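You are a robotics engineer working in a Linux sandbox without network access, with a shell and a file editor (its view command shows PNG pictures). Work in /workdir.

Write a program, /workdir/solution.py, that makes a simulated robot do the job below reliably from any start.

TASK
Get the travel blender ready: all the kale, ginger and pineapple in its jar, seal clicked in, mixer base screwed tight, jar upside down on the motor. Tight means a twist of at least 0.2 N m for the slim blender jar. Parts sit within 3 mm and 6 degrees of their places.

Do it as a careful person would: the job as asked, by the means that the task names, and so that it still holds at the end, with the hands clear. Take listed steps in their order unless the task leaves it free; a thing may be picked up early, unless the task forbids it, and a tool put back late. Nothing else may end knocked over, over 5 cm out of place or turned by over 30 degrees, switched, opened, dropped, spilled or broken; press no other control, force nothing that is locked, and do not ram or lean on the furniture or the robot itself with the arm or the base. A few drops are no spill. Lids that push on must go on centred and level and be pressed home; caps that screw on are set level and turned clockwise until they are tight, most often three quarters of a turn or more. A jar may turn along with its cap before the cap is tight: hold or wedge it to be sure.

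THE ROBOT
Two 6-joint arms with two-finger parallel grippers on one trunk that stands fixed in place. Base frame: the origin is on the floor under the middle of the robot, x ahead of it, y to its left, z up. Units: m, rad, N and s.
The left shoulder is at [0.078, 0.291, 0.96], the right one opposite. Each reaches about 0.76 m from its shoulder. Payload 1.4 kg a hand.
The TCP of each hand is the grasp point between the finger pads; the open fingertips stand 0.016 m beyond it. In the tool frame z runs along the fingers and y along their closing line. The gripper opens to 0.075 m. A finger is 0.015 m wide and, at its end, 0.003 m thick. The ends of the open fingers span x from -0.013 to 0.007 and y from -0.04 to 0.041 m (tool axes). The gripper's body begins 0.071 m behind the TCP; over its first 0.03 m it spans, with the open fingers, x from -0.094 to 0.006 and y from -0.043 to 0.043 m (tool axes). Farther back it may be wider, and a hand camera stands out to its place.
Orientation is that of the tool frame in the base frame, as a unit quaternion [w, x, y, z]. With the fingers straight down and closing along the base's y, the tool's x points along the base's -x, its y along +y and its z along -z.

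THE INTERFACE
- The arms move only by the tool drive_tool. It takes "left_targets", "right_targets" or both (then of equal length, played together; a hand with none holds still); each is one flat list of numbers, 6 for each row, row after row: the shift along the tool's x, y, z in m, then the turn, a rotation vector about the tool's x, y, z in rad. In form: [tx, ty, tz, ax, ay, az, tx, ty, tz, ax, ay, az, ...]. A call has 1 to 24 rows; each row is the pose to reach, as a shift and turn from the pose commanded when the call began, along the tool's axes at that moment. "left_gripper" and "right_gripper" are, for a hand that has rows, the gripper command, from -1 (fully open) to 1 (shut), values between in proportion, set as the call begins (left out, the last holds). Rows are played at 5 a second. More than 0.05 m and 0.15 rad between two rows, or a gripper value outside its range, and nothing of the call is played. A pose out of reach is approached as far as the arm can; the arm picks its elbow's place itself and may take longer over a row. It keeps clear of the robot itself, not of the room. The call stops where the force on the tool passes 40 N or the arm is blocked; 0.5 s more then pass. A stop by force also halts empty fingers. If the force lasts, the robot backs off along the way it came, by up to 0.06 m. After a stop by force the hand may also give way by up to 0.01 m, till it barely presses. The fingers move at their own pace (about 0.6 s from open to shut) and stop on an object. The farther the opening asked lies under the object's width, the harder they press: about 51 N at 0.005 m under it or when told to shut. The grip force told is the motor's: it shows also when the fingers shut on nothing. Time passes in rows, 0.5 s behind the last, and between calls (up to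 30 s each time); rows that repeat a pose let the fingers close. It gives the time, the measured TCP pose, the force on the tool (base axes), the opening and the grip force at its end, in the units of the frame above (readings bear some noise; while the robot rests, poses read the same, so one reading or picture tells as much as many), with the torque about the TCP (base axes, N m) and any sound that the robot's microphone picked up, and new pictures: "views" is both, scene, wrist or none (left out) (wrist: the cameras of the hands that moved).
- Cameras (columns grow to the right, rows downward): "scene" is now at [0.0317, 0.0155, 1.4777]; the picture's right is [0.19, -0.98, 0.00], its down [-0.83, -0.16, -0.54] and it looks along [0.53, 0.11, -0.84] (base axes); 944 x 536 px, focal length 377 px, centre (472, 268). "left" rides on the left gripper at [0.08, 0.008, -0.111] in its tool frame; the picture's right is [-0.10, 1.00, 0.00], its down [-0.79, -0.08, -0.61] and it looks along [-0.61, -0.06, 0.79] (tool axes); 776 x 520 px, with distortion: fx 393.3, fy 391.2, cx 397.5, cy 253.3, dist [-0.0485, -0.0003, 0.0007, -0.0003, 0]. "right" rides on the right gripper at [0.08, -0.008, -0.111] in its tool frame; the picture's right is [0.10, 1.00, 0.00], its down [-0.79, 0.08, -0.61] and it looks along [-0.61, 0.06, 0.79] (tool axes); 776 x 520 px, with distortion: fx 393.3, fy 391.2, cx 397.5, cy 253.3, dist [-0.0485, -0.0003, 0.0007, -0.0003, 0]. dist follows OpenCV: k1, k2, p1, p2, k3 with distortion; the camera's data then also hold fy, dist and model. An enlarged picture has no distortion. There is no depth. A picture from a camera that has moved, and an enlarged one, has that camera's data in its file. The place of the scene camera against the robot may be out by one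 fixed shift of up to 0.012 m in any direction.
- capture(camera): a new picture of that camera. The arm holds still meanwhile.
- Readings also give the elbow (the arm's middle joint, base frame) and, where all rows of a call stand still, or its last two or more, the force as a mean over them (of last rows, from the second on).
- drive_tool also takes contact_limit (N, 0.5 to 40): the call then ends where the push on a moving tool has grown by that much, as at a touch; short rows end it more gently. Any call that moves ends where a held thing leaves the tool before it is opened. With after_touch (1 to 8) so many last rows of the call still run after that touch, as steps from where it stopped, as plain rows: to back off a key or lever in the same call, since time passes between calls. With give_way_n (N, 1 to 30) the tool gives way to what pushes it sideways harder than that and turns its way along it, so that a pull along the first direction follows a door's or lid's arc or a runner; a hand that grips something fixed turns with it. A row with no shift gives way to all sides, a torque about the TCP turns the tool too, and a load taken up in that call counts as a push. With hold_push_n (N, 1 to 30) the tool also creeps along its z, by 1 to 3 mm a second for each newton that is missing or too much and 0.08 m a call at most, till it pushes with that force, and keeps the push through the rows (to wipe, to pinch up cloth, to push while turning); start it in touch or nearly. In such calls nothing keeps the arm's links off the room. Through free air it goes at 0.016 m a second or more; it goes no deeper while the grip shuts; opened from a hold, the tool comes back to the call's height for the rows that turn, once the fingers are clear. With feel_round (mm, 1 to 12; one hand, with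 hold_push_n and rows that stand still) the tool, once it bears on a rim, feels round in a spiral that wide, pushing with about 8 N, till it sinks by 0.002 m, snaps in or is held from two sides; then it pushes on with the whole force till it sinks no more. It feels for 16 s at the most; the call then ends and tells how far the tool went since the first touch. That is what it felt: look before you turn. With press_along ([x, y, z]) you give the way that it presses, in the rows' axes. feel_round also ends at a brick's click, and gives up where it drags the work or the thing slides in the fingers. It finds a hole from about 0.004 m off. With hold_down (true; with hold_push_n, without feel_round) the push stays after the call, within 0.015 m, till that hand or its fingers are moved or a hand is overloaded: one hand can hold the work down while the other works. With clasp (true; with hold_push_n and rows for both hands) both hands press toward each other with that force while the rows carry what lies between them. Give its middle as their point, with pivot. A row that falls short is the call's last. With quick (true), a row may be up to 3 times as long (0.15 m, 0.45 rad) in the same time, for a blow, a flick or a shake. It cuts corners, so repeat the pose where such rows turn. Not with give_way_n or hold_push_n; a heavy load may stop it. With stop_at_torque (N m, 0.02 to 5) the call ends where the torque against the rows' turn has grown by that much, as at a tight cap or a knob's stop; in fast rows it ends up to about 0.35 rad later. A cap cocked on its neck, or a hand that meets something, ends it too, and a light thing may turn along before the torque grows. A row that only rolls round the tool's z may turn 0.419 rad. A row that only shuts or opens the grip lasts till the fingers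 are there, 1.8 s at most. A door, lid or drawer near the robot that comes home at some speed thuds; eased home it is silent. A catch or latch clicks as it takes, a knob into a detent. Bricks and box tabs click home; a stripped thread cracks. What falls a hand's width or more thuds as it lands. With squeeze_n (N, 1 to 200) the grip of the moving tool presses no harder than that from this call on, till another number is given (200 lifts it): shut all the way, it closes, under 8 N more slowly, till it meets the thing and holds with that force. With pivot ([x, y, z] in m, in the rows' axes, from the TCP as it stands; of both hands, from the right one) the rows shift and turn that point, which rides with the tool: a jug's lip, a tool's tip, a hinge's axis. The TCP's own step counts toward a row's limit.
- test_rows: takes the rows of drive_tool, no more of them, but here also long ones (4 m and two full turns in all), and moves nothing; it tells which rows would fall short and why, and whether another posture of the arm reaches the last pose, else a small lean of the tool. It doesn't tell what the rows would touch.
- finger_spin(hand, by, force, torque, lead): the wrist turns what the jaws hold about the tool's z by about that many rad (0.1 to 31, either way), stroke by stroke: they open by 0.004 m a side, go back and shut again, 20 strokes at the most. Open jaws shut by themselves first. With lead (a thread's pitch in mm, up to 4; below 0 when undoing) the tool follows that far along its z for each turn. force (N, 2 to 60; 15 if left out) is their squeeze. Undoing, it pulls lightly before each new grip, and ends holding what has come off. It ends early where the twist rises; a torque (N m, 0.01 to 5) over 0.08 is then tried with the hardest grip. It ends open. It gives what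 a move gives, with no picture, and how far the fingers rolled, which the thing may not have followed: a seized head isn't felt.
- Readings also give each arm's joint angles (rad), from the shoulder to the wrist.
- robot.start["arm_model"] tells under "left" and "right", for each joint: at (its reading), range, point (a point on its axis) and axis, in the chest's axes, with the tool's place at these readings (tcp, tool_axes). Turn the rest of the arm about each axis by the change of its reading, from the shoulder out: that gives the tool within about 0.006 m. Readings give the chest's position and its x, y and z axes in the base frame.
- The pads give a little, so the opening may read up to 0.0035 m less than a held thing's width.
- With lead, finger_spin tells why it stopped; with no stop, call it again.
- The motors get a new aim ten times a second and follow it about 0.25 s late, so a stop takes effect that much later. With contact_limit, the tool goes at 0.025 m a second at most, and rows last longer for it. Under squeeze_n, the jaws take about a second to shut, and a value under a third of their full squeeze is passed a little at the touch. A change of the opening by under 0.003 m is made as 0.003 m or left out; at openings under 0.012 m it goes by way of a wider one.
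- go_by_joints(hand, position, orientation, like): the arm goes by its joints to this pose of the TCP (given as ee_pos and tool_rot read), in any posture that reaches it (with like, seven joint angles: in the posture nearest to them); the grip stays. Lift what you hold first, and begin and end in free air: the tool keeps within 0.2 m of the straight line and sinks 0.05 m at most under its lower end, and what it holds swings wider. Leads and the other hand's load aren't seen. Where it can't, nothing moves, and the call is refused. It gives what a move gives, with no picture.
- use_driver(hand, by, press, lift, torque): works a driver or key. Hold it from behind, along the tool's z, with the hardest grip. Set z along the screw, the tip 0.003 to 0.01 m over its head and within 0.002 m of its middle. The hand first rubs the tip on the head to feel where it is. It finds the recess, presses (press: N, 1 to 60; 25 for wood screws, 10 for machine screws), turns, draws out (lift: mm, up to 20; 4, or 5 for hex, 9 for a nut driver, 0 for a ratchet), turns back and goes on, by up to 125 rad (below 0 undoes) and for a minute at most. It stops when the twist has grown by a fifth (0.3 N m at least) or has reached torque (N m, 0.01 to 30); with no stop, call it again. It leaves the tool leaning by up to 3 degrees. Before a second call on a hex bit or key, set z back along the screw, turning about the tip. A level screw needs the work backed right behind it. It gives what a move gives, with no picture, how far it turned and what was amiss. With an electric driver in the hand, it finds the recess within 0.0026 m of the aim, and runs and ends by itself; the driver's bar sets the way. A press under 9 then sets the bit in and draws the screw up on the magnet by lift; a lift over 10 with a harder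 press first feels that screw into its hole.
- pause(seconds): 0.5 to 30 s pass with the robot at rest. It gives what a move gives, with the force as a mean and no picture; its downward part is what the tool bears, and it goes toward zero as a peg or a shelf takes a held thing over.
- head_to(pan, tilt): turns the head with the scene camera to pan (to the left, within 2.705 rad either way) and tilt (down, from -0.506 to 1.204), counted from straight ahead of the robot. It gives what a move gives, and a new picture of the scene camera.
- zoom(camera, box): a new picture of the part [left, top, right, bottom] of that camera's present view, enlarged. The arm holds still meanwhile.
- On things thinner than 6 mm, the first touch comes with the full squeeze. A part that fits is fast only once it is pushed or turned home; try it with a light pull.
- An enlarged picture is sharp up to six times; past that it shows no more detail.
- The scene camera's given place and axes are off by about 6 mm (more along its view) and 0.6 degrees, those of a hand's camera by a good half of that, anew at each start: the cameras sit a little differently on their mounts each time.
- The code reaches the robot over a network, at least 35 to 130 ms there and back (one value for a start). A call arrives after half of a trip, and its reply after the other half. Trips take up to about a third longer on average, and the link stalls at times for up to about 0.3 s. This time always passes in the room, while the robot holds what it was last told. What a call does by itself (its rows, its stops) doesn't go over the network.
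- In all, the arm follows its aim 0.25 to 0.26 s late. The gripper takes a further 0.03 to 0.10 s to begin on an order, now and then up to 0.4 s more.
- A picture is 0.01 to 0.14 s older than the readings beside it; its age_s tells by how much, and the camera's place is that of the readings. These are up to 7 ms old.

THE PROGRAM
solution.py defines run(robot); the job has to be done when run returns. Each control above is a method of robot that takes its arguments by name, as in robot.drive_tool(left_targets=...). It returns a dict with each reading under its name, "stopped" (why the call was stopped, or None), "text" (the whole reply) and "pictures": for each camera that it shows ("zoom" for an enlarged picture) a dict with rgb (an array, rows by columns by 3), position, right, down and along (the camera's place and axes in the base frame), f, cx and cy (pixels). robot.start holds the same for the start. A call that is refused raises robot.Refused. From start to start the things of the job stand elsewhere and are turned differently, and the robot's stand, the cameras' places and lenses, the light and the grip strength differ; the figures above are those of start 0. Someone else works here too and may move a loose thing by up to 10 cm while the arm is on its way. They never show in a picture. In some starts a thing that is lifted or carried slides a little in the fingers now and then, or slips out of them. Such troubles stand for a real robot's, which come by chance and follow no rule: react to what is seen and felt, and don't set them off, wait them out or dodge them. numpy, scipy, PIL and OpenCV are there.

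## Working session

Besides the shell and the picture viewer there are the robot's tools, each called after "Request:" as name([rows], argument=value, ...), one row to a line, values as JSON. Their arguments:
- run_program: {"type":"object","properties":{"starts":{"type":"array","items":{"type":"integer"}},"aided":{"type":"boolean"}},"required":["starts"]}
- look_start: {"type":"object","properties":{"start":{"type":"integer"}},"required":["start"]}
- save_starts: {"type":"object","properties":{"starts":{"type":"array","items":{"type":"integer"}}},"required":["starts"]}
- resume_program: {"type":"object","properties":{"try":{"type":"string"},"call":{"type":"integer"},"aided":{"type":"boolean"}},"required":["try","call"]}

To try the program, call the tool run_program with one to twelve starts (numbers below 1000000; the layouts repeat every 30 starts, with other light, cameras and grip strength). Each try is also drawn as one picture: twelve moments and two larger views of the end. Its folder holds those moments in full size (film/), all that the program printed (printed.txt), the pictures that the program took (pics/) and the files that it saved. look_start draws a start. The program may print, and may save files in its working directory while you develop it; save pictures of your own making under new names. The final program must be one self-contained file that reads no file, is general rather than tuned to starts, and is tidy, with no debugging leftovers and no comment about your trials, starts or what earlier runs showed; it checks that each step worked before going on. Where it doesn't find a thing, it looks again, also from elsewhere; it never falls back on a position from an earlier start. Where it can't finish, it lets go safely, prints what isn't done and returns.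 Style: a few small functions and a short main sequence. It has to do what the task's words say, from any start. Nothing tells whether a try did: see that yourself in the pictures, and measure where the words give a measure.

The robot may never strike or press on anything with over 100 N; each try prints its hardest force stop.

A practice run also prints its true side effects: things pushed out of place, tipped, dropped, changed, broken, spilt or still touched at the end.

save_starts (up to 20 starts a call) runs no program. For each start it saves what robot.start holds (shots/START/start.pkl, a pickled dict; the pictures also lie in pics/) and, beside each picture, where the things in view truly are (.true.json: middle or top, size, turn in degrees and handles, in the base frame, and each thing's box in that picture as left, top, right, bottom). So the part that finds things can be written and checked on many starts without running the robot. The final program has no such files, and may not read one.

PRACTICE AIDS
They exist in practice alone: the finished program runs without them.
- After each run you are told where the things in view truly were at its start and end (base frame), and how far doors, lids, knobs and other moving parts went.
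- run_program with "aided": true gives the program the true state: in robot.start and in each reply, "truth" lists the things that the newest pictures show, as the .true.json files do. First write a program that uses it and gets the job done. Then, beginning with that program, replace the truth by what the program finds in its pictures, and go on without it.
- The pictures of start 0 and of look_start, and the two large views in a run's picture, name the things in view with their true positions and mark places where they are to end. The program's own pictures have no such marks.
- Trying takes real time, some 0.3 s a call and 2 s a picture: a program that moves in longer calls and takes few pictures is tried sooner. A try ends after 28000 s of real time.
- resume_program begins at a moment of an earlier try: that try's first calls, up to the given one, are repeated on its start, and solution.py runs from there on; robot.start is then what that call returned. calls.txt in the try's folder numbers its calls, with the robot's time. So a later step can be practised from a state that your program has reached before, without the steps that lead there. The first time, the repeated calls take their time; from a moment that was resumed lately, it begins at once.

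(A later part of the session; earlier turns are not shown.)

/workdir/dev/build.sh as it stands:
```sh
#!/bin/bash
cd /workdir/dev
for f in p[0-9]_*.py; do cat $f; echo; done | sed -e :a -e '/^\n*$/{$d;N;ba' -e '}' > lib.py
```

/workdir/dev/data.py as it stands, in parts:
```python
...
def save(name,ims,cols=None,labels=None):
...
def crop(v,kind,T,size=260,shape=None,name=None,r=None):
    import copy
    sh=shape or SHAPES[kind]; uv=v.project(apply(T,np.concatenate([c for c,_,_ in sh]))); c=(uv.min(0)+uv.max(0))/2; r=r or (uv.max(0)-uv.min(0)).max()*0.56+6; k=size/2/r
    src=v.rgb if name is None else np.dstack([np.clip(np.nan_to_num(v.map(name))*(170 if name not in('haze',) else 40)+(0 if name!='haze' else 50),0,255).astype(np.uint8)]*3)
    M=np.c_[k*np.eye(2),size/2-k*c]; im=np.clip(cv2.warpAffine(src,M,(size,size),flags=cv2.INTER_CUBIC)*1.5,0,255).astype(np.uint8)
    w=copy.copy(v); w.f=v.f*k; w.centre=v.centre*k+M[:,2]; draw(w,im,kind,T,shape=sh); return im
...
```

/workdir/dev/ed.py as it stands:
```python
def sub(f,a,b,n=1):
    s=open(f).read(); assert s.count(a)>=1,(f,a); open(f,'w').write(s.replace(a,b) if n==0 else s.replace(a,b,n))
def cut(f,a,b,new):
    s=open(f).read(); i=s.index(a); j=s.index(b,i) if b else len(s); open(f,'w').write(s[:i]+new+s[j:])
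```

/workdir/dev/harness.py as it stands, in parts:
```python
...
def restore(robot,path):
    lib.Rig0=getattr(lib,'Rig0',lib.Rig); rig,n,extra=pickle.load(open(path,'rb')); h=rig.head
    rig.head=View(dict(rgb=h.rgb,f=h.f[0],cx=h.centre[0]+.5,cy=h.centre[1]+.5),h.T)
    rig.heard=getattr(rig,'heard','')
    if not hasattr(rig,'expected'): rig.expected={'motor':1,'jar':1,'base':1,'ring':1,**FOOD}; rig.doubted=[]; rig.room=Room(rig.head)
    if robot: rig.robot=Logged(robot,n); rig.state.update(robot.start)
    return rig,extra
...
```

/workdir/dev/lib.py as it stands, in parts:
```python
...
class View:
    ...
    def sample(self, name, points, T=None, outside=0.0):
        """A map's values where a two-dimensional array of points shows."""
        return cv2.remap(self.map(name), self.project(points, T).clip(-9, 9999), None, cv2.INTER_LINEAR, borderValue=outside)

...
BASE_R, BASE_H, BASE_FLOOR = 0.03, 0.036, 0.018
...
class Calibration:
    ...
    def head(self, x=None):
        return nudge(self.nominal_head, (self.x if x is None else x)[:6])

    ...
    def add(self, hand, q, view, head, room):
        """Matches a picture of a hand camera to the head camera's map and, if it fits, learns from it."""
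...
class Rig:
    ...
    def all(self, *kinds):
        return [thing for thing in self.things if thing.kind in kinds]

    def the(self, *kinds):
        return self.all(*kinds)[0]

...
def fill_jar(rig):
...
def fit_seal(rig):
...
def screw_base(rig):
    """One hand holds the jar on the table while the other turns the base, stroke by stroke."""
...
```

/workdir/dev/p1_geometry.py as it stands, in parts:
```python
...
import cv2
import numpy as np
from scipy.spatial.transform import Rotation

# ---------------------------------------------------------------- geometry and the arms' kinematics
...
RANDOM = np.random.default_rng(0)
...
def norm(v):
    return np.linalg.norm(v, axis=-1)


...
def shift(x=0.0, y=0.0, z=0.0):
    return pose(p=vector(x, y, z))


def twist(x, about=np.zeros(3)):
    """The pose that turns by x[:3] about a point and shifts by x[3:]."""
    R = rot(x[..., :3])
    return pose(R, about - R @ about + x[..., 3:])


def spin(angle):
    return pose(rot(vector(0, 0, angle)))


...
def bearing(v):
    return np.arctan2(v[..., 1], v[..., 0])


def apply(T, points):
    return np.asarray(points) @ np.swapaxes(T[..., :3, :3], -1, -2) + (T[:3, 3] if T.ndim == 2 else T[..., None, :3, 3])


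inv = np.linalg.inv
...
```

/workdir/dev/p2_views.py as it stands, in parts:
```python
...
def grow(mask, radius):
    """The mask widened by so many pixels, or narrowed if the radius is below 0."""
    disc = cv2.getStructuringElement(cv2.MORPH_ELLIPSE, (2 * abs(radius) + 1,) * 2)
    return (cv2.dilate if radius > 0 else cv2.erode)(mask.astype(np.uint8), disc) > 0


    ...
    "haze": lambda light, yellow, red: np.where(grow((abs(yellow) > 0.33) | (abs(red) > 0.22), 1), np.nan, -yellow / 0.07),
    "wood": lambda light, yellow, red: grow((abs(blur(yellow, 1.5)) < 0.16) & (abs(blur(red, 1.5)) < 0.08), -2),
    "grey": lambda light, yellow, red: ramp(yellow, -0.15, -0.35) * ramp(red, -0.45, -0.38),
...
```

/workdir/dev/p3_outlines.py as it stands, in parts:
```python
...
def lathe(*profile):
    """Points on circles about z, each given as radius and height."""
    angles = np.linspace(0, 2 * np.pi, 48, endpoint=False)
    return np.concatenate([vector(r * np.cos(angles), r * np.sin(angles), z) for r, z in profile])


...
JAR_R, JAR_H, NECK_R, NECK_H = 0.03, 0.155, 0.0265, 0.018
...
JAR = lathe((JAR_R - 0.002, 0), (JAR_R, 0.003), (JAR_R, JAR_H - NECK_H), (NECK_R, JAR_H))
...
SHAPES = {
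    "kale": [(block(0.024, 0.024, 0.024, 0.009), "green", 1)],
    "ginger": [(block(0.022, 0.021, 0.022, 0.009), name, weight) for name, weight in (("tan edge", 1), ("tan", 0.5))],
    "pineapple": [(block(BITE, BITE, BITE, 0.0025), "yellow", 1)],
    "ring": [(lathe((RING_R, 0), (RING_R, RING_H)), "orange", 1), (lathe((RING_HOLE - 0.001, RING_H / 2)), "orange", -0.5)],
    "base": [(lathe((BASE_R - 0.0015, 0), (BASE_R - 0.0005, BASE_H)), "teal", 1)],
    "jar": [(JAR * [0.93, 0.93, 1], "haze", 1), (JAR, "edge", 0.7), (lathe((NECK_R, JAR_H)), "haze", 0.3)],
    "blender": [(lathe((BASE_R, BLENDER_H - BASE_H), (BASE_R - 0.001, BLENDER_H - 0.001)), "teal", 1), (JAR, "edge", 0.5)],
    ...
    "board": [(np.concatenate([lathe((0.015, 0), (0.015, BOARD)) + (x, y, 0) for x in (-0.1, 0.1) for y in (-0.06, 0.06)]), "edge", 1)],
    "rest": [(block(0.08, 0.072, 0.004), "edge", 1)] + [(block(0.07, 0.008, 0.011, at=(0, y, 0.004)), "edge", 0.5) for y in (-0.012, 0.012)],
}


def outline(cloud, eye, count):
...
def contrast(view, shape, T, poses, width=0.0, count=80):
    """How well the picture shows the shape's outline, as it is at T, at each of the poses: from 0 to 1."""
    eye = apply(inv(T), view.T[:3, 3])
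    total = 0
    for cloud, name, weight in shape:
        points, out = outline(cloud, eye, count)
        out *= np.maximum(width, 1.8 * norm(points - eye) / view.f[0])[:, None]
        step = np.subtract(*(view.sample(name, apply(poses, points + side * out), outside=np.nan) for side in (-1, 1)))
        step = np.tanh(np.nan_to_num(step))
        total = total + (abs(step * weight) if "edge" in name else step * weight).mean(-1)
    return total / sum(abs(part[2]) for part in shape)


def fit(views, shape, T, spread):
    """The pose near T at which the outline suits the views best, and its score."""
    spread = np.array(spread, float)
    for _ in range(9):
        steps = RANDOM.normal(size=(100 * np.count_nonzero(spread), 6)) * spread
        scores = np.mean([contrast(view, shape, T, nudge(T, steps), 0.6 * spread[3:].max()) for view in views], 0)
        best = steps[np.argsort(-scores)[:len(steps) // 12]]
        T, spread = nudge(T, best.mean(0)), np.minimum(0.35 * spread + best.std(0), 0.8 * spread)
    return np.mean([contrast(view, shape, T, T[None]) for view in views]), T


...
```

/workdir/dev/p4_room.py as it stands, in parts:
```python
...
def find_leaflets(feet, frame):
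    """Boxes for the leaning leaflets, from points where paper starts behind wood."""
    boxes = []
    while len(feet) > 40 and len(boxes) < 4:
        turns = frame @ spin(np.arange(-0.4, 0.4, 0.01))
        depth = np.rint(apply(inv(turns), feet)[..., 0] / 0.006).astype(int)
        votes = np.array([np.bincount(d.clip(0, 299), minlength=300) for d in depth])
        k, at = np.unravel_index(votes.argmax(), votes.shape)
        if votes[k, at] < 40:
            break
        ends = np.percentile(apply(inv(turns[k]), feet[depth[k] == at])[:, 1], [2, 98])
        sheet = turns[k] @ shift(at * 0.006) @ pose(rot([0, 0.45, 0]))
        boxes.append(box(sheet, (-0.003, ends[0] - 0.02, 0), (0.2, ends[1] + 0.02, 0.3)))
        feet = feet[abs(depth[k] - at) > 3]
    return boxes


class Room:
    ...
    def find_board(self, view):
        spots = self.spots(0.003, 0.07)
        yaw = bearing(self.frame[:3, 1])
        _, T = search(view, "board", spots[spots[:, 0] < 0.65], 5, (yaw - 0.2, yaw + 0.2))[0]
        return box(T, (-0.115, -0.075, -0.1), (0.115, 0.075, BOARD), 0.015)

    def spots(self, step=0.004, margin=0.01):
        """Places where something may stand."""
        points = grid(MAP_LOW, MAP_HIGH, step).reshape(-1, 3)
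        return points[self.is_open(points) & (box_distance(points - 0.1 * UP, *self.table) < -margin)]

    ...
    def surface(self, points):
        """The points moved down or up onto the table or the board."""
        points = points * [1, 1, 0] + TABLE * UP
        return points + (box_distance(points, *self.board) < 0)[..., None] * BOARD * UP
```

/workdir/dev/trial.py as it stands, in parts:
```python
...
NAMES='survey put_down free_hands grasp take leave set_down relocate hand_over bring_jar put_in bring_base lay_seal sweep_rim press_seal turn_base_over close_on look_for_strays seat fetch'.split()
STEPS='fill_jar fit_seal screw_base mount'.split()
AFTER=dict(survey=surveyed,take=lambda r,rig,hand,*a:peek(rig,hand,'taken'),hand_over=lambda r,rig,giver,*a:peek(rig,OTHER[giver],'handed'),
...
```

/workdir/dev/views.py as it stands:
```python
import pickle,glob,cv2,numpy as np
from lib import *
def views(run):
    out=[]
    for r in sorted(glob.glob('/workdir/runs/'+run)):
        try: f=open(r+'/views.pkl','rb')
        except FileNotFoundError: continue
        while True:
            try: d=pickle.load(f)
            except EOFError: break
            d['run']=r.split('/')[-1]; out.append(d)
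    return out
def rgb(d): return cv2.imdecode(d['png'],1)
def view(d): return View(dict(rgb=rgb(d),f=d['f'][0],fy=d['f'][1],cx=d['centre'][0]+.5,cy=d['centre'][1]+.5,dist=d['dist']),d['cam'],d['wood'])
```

```bash
cd /workdir/dev; mkdir -p bak2; cp p?_*.py bak2/; cat > /tmp/e1.py <<'E'
from ed import *
sub('p1_geometry.py','import numpy as np\n','import numpy as np\nfrom scipy.ndimage import uniform_filter1d\n')
sub('p2_views.py','''    "wood": lambda''','''    "shade": lambda light, yellow, red: np.where(grow((yellow > -0.25) | (abs(red + 0.25) > 0.15) | (light < 4.1), 1), np.nan, -light / 0.1),
    "wood": lambda''')
sub('p3_outlines.py','''    "jar": [(JAR * [0.93, 0.93, 1], "haze", 1), (JAR, "edge", 0.7), (lathe((NECK_R, JAR_H)), "haze", 0.3)],''',
'''    "jar": [(JAR * [0.93, 0.93, 1], name, 1) for name in ("haze", "shade")] + [(JAR, "edge", 0.7), (lathe((NECK_R, JAR_H)), "haze", 0.3)],''')
sub('p3_outlines.py','''        total = total + (abs(step * weight) if "edge" in name else step * weight).mean(-1)
''','''        if name == "edge":
            step = uniform_filter1d(step, count // 10, mode="wrap")
        total = total + weight * (abs(step) if "edge" in name else step).mean(-1)
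''')
cut('p3_outlines.py','def fit(',None,'''def fit(views, shape, T, spread, frame=None):
    """The score and the pose near T at which the outline suits the views best. The spread is that of turns and shifts in the frame."""
    frame = shift(*apply(T, shape[0][0].mean(0))) if frame is None else frame
    x, scatter, inside = np.zeros(6), np.array(spread, float), inv(frame) @ T
    for _ in range(9):
        tries = x + scatter * RANDOM.normal(size=(100 * np.count_nonzero(spread), 6))
        poses = frame @ twist(tries) @ inside
        width = 0.6 * apply(poses, shape[0][0].mean(0)[None]).std(0).max()
        scores = np.mean([contrast(view, shape, T, poses, width) for view in views], 0) - 0.002 * norm(tries / np.add(spread, 1e-9)) ** 2
        best = tries[np.argsort(-scores)[:len(tries) // 12]]
        x, scatter = best.mean(0), np.minimum(0.35 * scatter + best.std(0), 0.8 * scatter)
        T = frame @ twist(x) @ inside
    return np.mean([contrast(view, shape, T, T[None]) for view in views]), T


def search(view, kind, spots, count=1, yaws=None, posture=np.eye(4)):
    """The best few places among the spots for a thing, as score and pose, the best first."""
    shape, eye = SHAPES[kind], view.T[:3, 3]
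    poses = shift(*spots.T) @ spin(bearing(spots - eye) if yaws is None else RANDOM.uniform(*yaws, len(spots))) @ posture
    middle = poses[norm(spots - spots.mean(0)).argmin()]
    scores = np.concatenate([contrast(view, shape, middle, part, 0.004, 32) for part in np.array_split(poses, len(poses) // 9000 + 1)])
    found = []
    while len(found) < count + 2 and scores.max() > 0.06:
        best = scores.argmax()
        found.append(fit([view], shape, poses[best], [0, 0, 0 if yaws is None else np.ptp(yaws) / 5, 0.004, 0.004, 0]))
        scores[norm(spots - spots[best]) < 0.02] = 0
    return sorted(found, key=lambda f: -f[0])[:count]
''')
sub('p4_room.py','''        turns = frame @ spin(np.arange(-0.4, 0.4, 0.01))
''','')
sub('p4_room.py','''    boxes = []
    while len(feet)''','''    boxes, angles = [], np.arange(-0.4, 0.4, 0.01)
    turns = frame @ spin(angles)
    while len(feet)''')
sub('p4_room.py','''        k, at = np.unravel''','''        votes[(abs(angles) > 0.06)[:, None] & (votes < 100)] = 0
        k, at = np.unravel''')
E
PYTHONPATH=. python3 /tmp/e1.py; ./build.sh; cat > /tmp/ts.py <<'E'
import sys; sys.path.insert(0,'/workdir/dev')
from harness import *
import glob,gc
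runs=sorted(glob.glob('/workdir/runs/03[2-7]*/cal.pkl')+glob.glob('/workdir/runs/03[2-7]*/fill_jar.pkl')+glob.glob('/workdir/runs/03[2-7]*/fit_seal.pkl'))[int(sys.argv[1])::2]
for r in runs:
    gc.collect(); rig,e=restore(None,r)
    if not rig.all('jar'): continue
    jar=rig.the('jar'); spots=rig.room.surface(rig.room.spots()); F=search(rig.head,'jar',spots,3)
    good=[s for s,T in F if norm(T[:3,3]-jar.at)<0.012]; bad=[s for s,T in F if norm(T[:3,3]-jar.at)>0.03 and all(norm(T[:2,3]-t.at[:2])>0.06 for t in rig.all('motor'))]
    b=''
    if 'cal' in r: b='%.1f'%(1000*norm(inv(rig.room.find_board(rig.head)[0])[:3,3]-inv(rig.room.board[0])[:3,3]))
    print(r[14:-4],'%.3f %.3f'%(max(good+[0]),max(bad+[0])),b,flush=True)
E
(python3 /tmp/ts.py 0 > /tmp/a.txt & python3 /tmp/ts.py 1 > /tmp/b.txt; wait); cat /tmp/a.txt /tmp/b.txt > /tmp/c.txt; wc -l /tmp/c.txt; sort -k2 -n /tmp/c.txt | head -12; echo; sort -k3 -n /tmp/c.txt | tail -4; echo; grep cal /tmp/c.txt | sort -k4 -n | tail -5; sort -k2 -n /tmp/c.txt | awk '{a[NR]=$2}END{print a[int(NR/2)]}'
```

```text
65 /tmp/c.txt
037_start140/fit_seal 0.189 0.154 
037_start149/fill_jar 0.191 0.000 
037_start140/fill_jar 0.192 0.000 
034_start138/fill_jar 0.196 0.134 
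037_start141/fit_seal 0.201 0.000 
037_start149/fit_seal 0.203 0.000 
037_start146/fit_seal 0.205 0.174 
037_start146/fill_jar 0.208 0.174 
037_start142/fill_jar 0.210 0.172 
037_start143/fill_jar 0.210 0.135 
037_start141/fill_jar 0.213 0.157 
037_start143/fit_seal 0.213 0.000 

037_start141/cal 0.332 0.238 0.3
034_start132/cal 0.422 0.239 0.3
032_start97/cal 0.393 0.247 0.2
032_start92/cal 0.369 0.254 0.0

034_start136/cal 0.339 0.000 3.2
037_start149/cal 0.397 0.202 3.3
034_start131/cal 0.397 0.000 3.4
034_start138/cal 0.412 0.176 3.4
037_start140/cal 0.392 0.000 4.2
0.271
```

```bash
cd /workdir/dev; cat > /tmp/e1.py <<'E'
from ed import *
sub('p3_outlines.py','''    "jar": [(JAR * [0.93, 0.93, 1], name, 1) for name in ("haze", "shade")] + [(JAR, "edge", 0.7), (lathe((NECK_R, JAR_H)), "haze", 0.3)],''',
'''    "jar": [(JAR * [0.93, 0.93, 1], "haze", 1), (JAR, "edge", 0.7), (lathe((NECK_R, JAR_H)), "haze", 0.3)],''')
sub('p3_outlines.py','''for y in (-0.012, 0.012)],
}
''','''for y in (-0.012, 0.012)],
}
JAR_BEFORE_WALL = SHAPES["jar"] + [(JAR * [0.93, 0.93, 1], "shade", 1)]
''')
sub('p3_outlines.py','scores.max() > 0.06','scores.max() > 0.08')
E
PYTHONPATH=. python3 /tmp/e1.py; ./build.sh; python3 - <<'E'
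s=open('/tmp/ts.py').read()
s=s.replace("""    if 'cal' in r: b=""","""    tr=[np.array(u['centre']) for u in e.get('truth',[]) if 'board' in u['name']]
    if tr: b=' '.join('%.1f'%norm((inv(B[0])[:3,3]-tr[0]-rig.off/1000)[:2]*1000) for B in (rig.room.find_board(rig.head),rig.room.board))
    if 0: b=""")
open('/tmp/ts.py','w').write(s)
E
(python3 /tmp/ts.py 0 > /tmp/a.txt & python3 /tmp/ts.py 1 > /tmp/b.txt; wait); cat /tmp/a.txt /tmp/b.txt > /tmp/c.txt; wc -l /tmp/c.txt; sort -k2 -n /tmp/c.txt | head -8; echo; sort -k3 -n /tmp/c.txt | tail -6; echo; grep cal /tmp/c.txt | sort -k4 -n | tail -4; sort -k2 -n /tmp/c.txt | awk '{a[NR]=$2}END{print a[int(NR/2)]}'; grep cal /tmp/c.txt | awk '{a+=$4;b+=$5;n++}END{print a/n,b/n}'
```

```text
0 /tmp/c.txt


Traceback (most recent call last):
  File "/tmp/ts.py", line 12, in <module>
    if tr: b=' '.join('%.1f'%norm((inv(B[0])[:3,3]-tr[0]-rig.off/1000)[:2]*1000) for B in (rig.room.find_board(rig.head),rig.room.board))
             ~~~~~~~~^^^^^^^^^^^^^^^^^^^^^^^^^^^^^^^^^^^^^^^^^^^^^^^^^^^^^^^^^^^^^^^^^^^^^^^^^^^^^^^^^^^^^^^^^^^^^^^^^^^^^^^^^^^^^^^^^^^^
  File "/tmp/ts.py", line 12, in <genexpr>
    if tr: b=' '.join('%.1f'%norm((inv(B[0])[:3,3]-tr[0]-rig.off/1000)[:2]*1000) for B in (rig.room.find_board(rig.head),rig.room.board))
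                                                         ^^^^^^^
AttributeError: 'Rig' object has no attribute 'off'
Traceback (most recent call last):
  File "/tmp/ts.py", line 12, in <module>
    if tr: b=' '.join('%.1f'%norm((inv(B[0])[:3,3]-tr[0]-rig.off/1000)[:2]*1000) for B in (rig.room.find_board(rig.head),rig.room.board))
             ~~~~~~~~^^^^^^^^^^^^^^^^^^^^^^^^^^^^^^^^^^^^^^^^^^^^^^^^^^^^^^^^^^^^^^^^^^^^^^^^^^^^^^^^^^^^^^^^^^^^^^^^^^^^^^^^^^^^^^^^^^^^
  File "/tmp/ts.py", line 12, in <genexpr>
    if tr: b=' '.join('%.1f'%norm((inv(B[0])[:3,3]-tr[0]-rig.off/1000)[:2]*1000) for B in (rig.room.find_board(rig.head),rig.room.board))
                                                         ^^^^^^^
AttributeError: 'Rig' object has no attribute 'off'
awk: cmd. line:1: fatal: division by zero attempted
```

```bash
cd /workdir/dev; sed -i "s/    if tr: b=/    if tr and hasattr(rig,'off'): b=/" /tmp/ts.py; (python3 /tmp/ts.py 0 > /tmp/a.txt & python3 /tmp/ts.py 1 > /tmp/b.txt; wait); cat /tmp/a.txt /tmp/b.txt > /tmp/c.txt; wc -l /tmp/c.txt; sort -k2 -n /tmp/c.txt | head -8; echo; sort -k3 -n /tmp/c.txt | tail -6; echo; grep cal /tmp/c.txt | sort -k4 -n | tail -4; sort -k2 -n /tmp/c.txt | awk '{a[NR]=$2}END{print a[int(NR/2)]}'; grep cal /tmp/c.txt | awk 'NF>3{a+=$4;b+=$5;n++}END{print a/n,b/n}'
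```

```text
65 /tmp/c.txt
032_start98/cal 0.000 0.252 
037_start140/fit_seal 0.284 0.000 
037_start149/fill_jar 0.285 0.000 
037_start140/fill_jar 0.287 0.000 
034_start138/fill_jar 0.293 0.195 
037_start141/fit_seal 0.301 0.177 
037_start149/fit_seal 0.301 0.000 
037_start146/fit_seal 0.306 0.262 

032_start95/cal 0.611 0.351 
033_start101/cal 0.630 0.353 4.1 0.9
034_start132/cal 0.633 0.365 2.5 2.6
032_start97/cal 0.589 0.370 
034_start138/cal 0.619 0.371 0.8 2.7
032_start92/cal 0.553 0.380 

034_start131/cal 0.596 0.000 3.8 1.8
037_start140/cal 0.589 0.000 3.9 2.6
033_start101/cal 0.630 0.353 4.1 0.9
037_start149/cal 0.602 0.308 4.7 3.6
0.382
2.98333 2.73333
```

```bash
cd /workdir/dev; cat > /tmp/ts2.py <<'E'
import sys; sys.path.insert(0,'/workdir/dev')
from harness import *
import glob,gc,data
ims=[];labels=[]
for r in '032_start98/cal 037_start146/fit_seal 037_start142/fill_jar 032_start92/cal 034_start138/cal 032_start97/cal 034_start132/cal 037_start149/cal'.split():
    gc.collect(); rig,e=restore(None,'/workdir/runs/'+r+'.pkl')
    jar=rig.the('jar'); spots=rig.room.surface(rig.room.spots()); F=search(rig.head,'jar',spots,3)
    bad=[(s,T) for s,T in F if norm(T[:3,3]-jar.at)>0.03 and all(norm(T[:2,3]-t.at[:2])>0.06 for t in rig.all('motor'))]
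    for s,T in bad[:1]: ims.append(data.crop(rig.head,'jar',T,190)); labels.append('%s %.2f'%(r[9:12],s))
data.save('a',ims,8,labels)
E
python3 /tmp/ts2.py
```

```text
(no output)
```

View /workdir/pics/a.png

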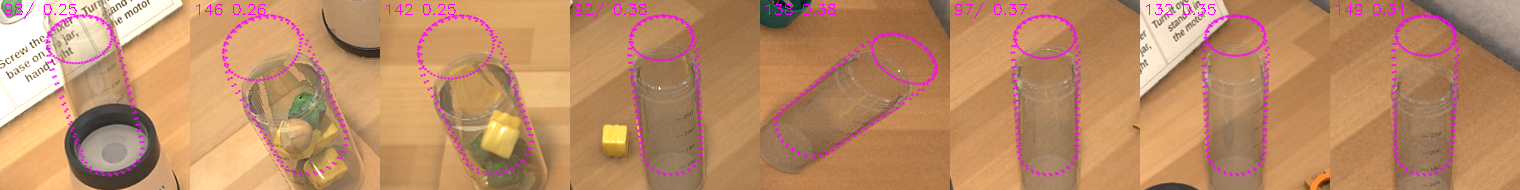

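```bash
cd /workdir/dev; cat > /tmp/tm.py <<'E'
import sys; sys.path.insert(0,'/workdir/dev')
from harness import *
from views import *
import data,gc
ims=[];labels=[]
for r in sorted(glob.glob('/workdir/runs/03[4-7]_*')):
    V=[d for d in views(r.split('/')[-1]) if d['label']=='confirm' and d['kind']=='motor']
    for a,b in zip(V[::2],V[1::2]):
        s=[contrast(view(d),SHAPES['motor'],d['T'],d['T'][None])[0] for d in(a,b)]
        v=view(b); ims.append(data.crop(v,'motor',shift(z=0.05)@b['T'],200,r=230)); labels.append('%s %.2f %.2f'%(r[-3:],*s))
data.save('a',ims,min(len(ims),8),labels)
for r in sorted(glob.glob('/workdir/runs/03[4-7]*/screw_base.pkl')):
    gc.collect(); rig,e=restore(None,r); p=r.replace('screw_base','fit_seal'); base=restore(None,p)[0].the('base')
    mouth=lathe(*[(r, BASE_H) for r in np.linspace(0.004, BASE_R, 8)])
    print(r[14:26],base.at.round(2),'%.3f'%rig.head.sample('orange',apply(base.T,mouth)[None]).mean(),'unsealed %.3f'%restore(None,p)[0].head.sample('orange',apply(base.T,mouth)[None]).mean())
E
python3 /tmp/tm.py
```

```text
034_start130 [ 0.43 -0.06  0.74] 0.170 unsealed 0.000
034_start131 [ 0.47 -0.15  0.74] 0.176 unsealed 0.000
034_start132 [ 0.5  -0.16  0.74] 0.190 unsealed 0.000
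034_start134 [0.4  0.02 0.74] 0.155 unsealed 0.000
034_start136 [ 0.53 -0.22  0.74] 0.195 unsealed 0.000
037_start139 [ 0.4  -0.04  0.74] 0.156 unsealed 0.000
037_start140 [ 0.38 -0.09  0.74] 0.106 unsealed 0.000
037_start141 [ 0.5  -0.14  0.74] 0.166 unsealed 0.000
037_start142 [ 0.37 -0.23  0.74] 0.178 unsealed 0.000
037_start143 [ 0.46 -0.1   0.74] 0.170 unsealed 0.000
037_start145 [ 0.39 -0.03  0.74] 0.113 unsealed 0.000
037_start146 [ 0.38 -0.01  0.74] 0.151 unsealed 0.000
037_start147 [0.37 0.01 0.74] 0.129 unsealed 0.000
037_start149 [ 0.37 -0.08  0.74] 0.158 unsealed 0.000
```

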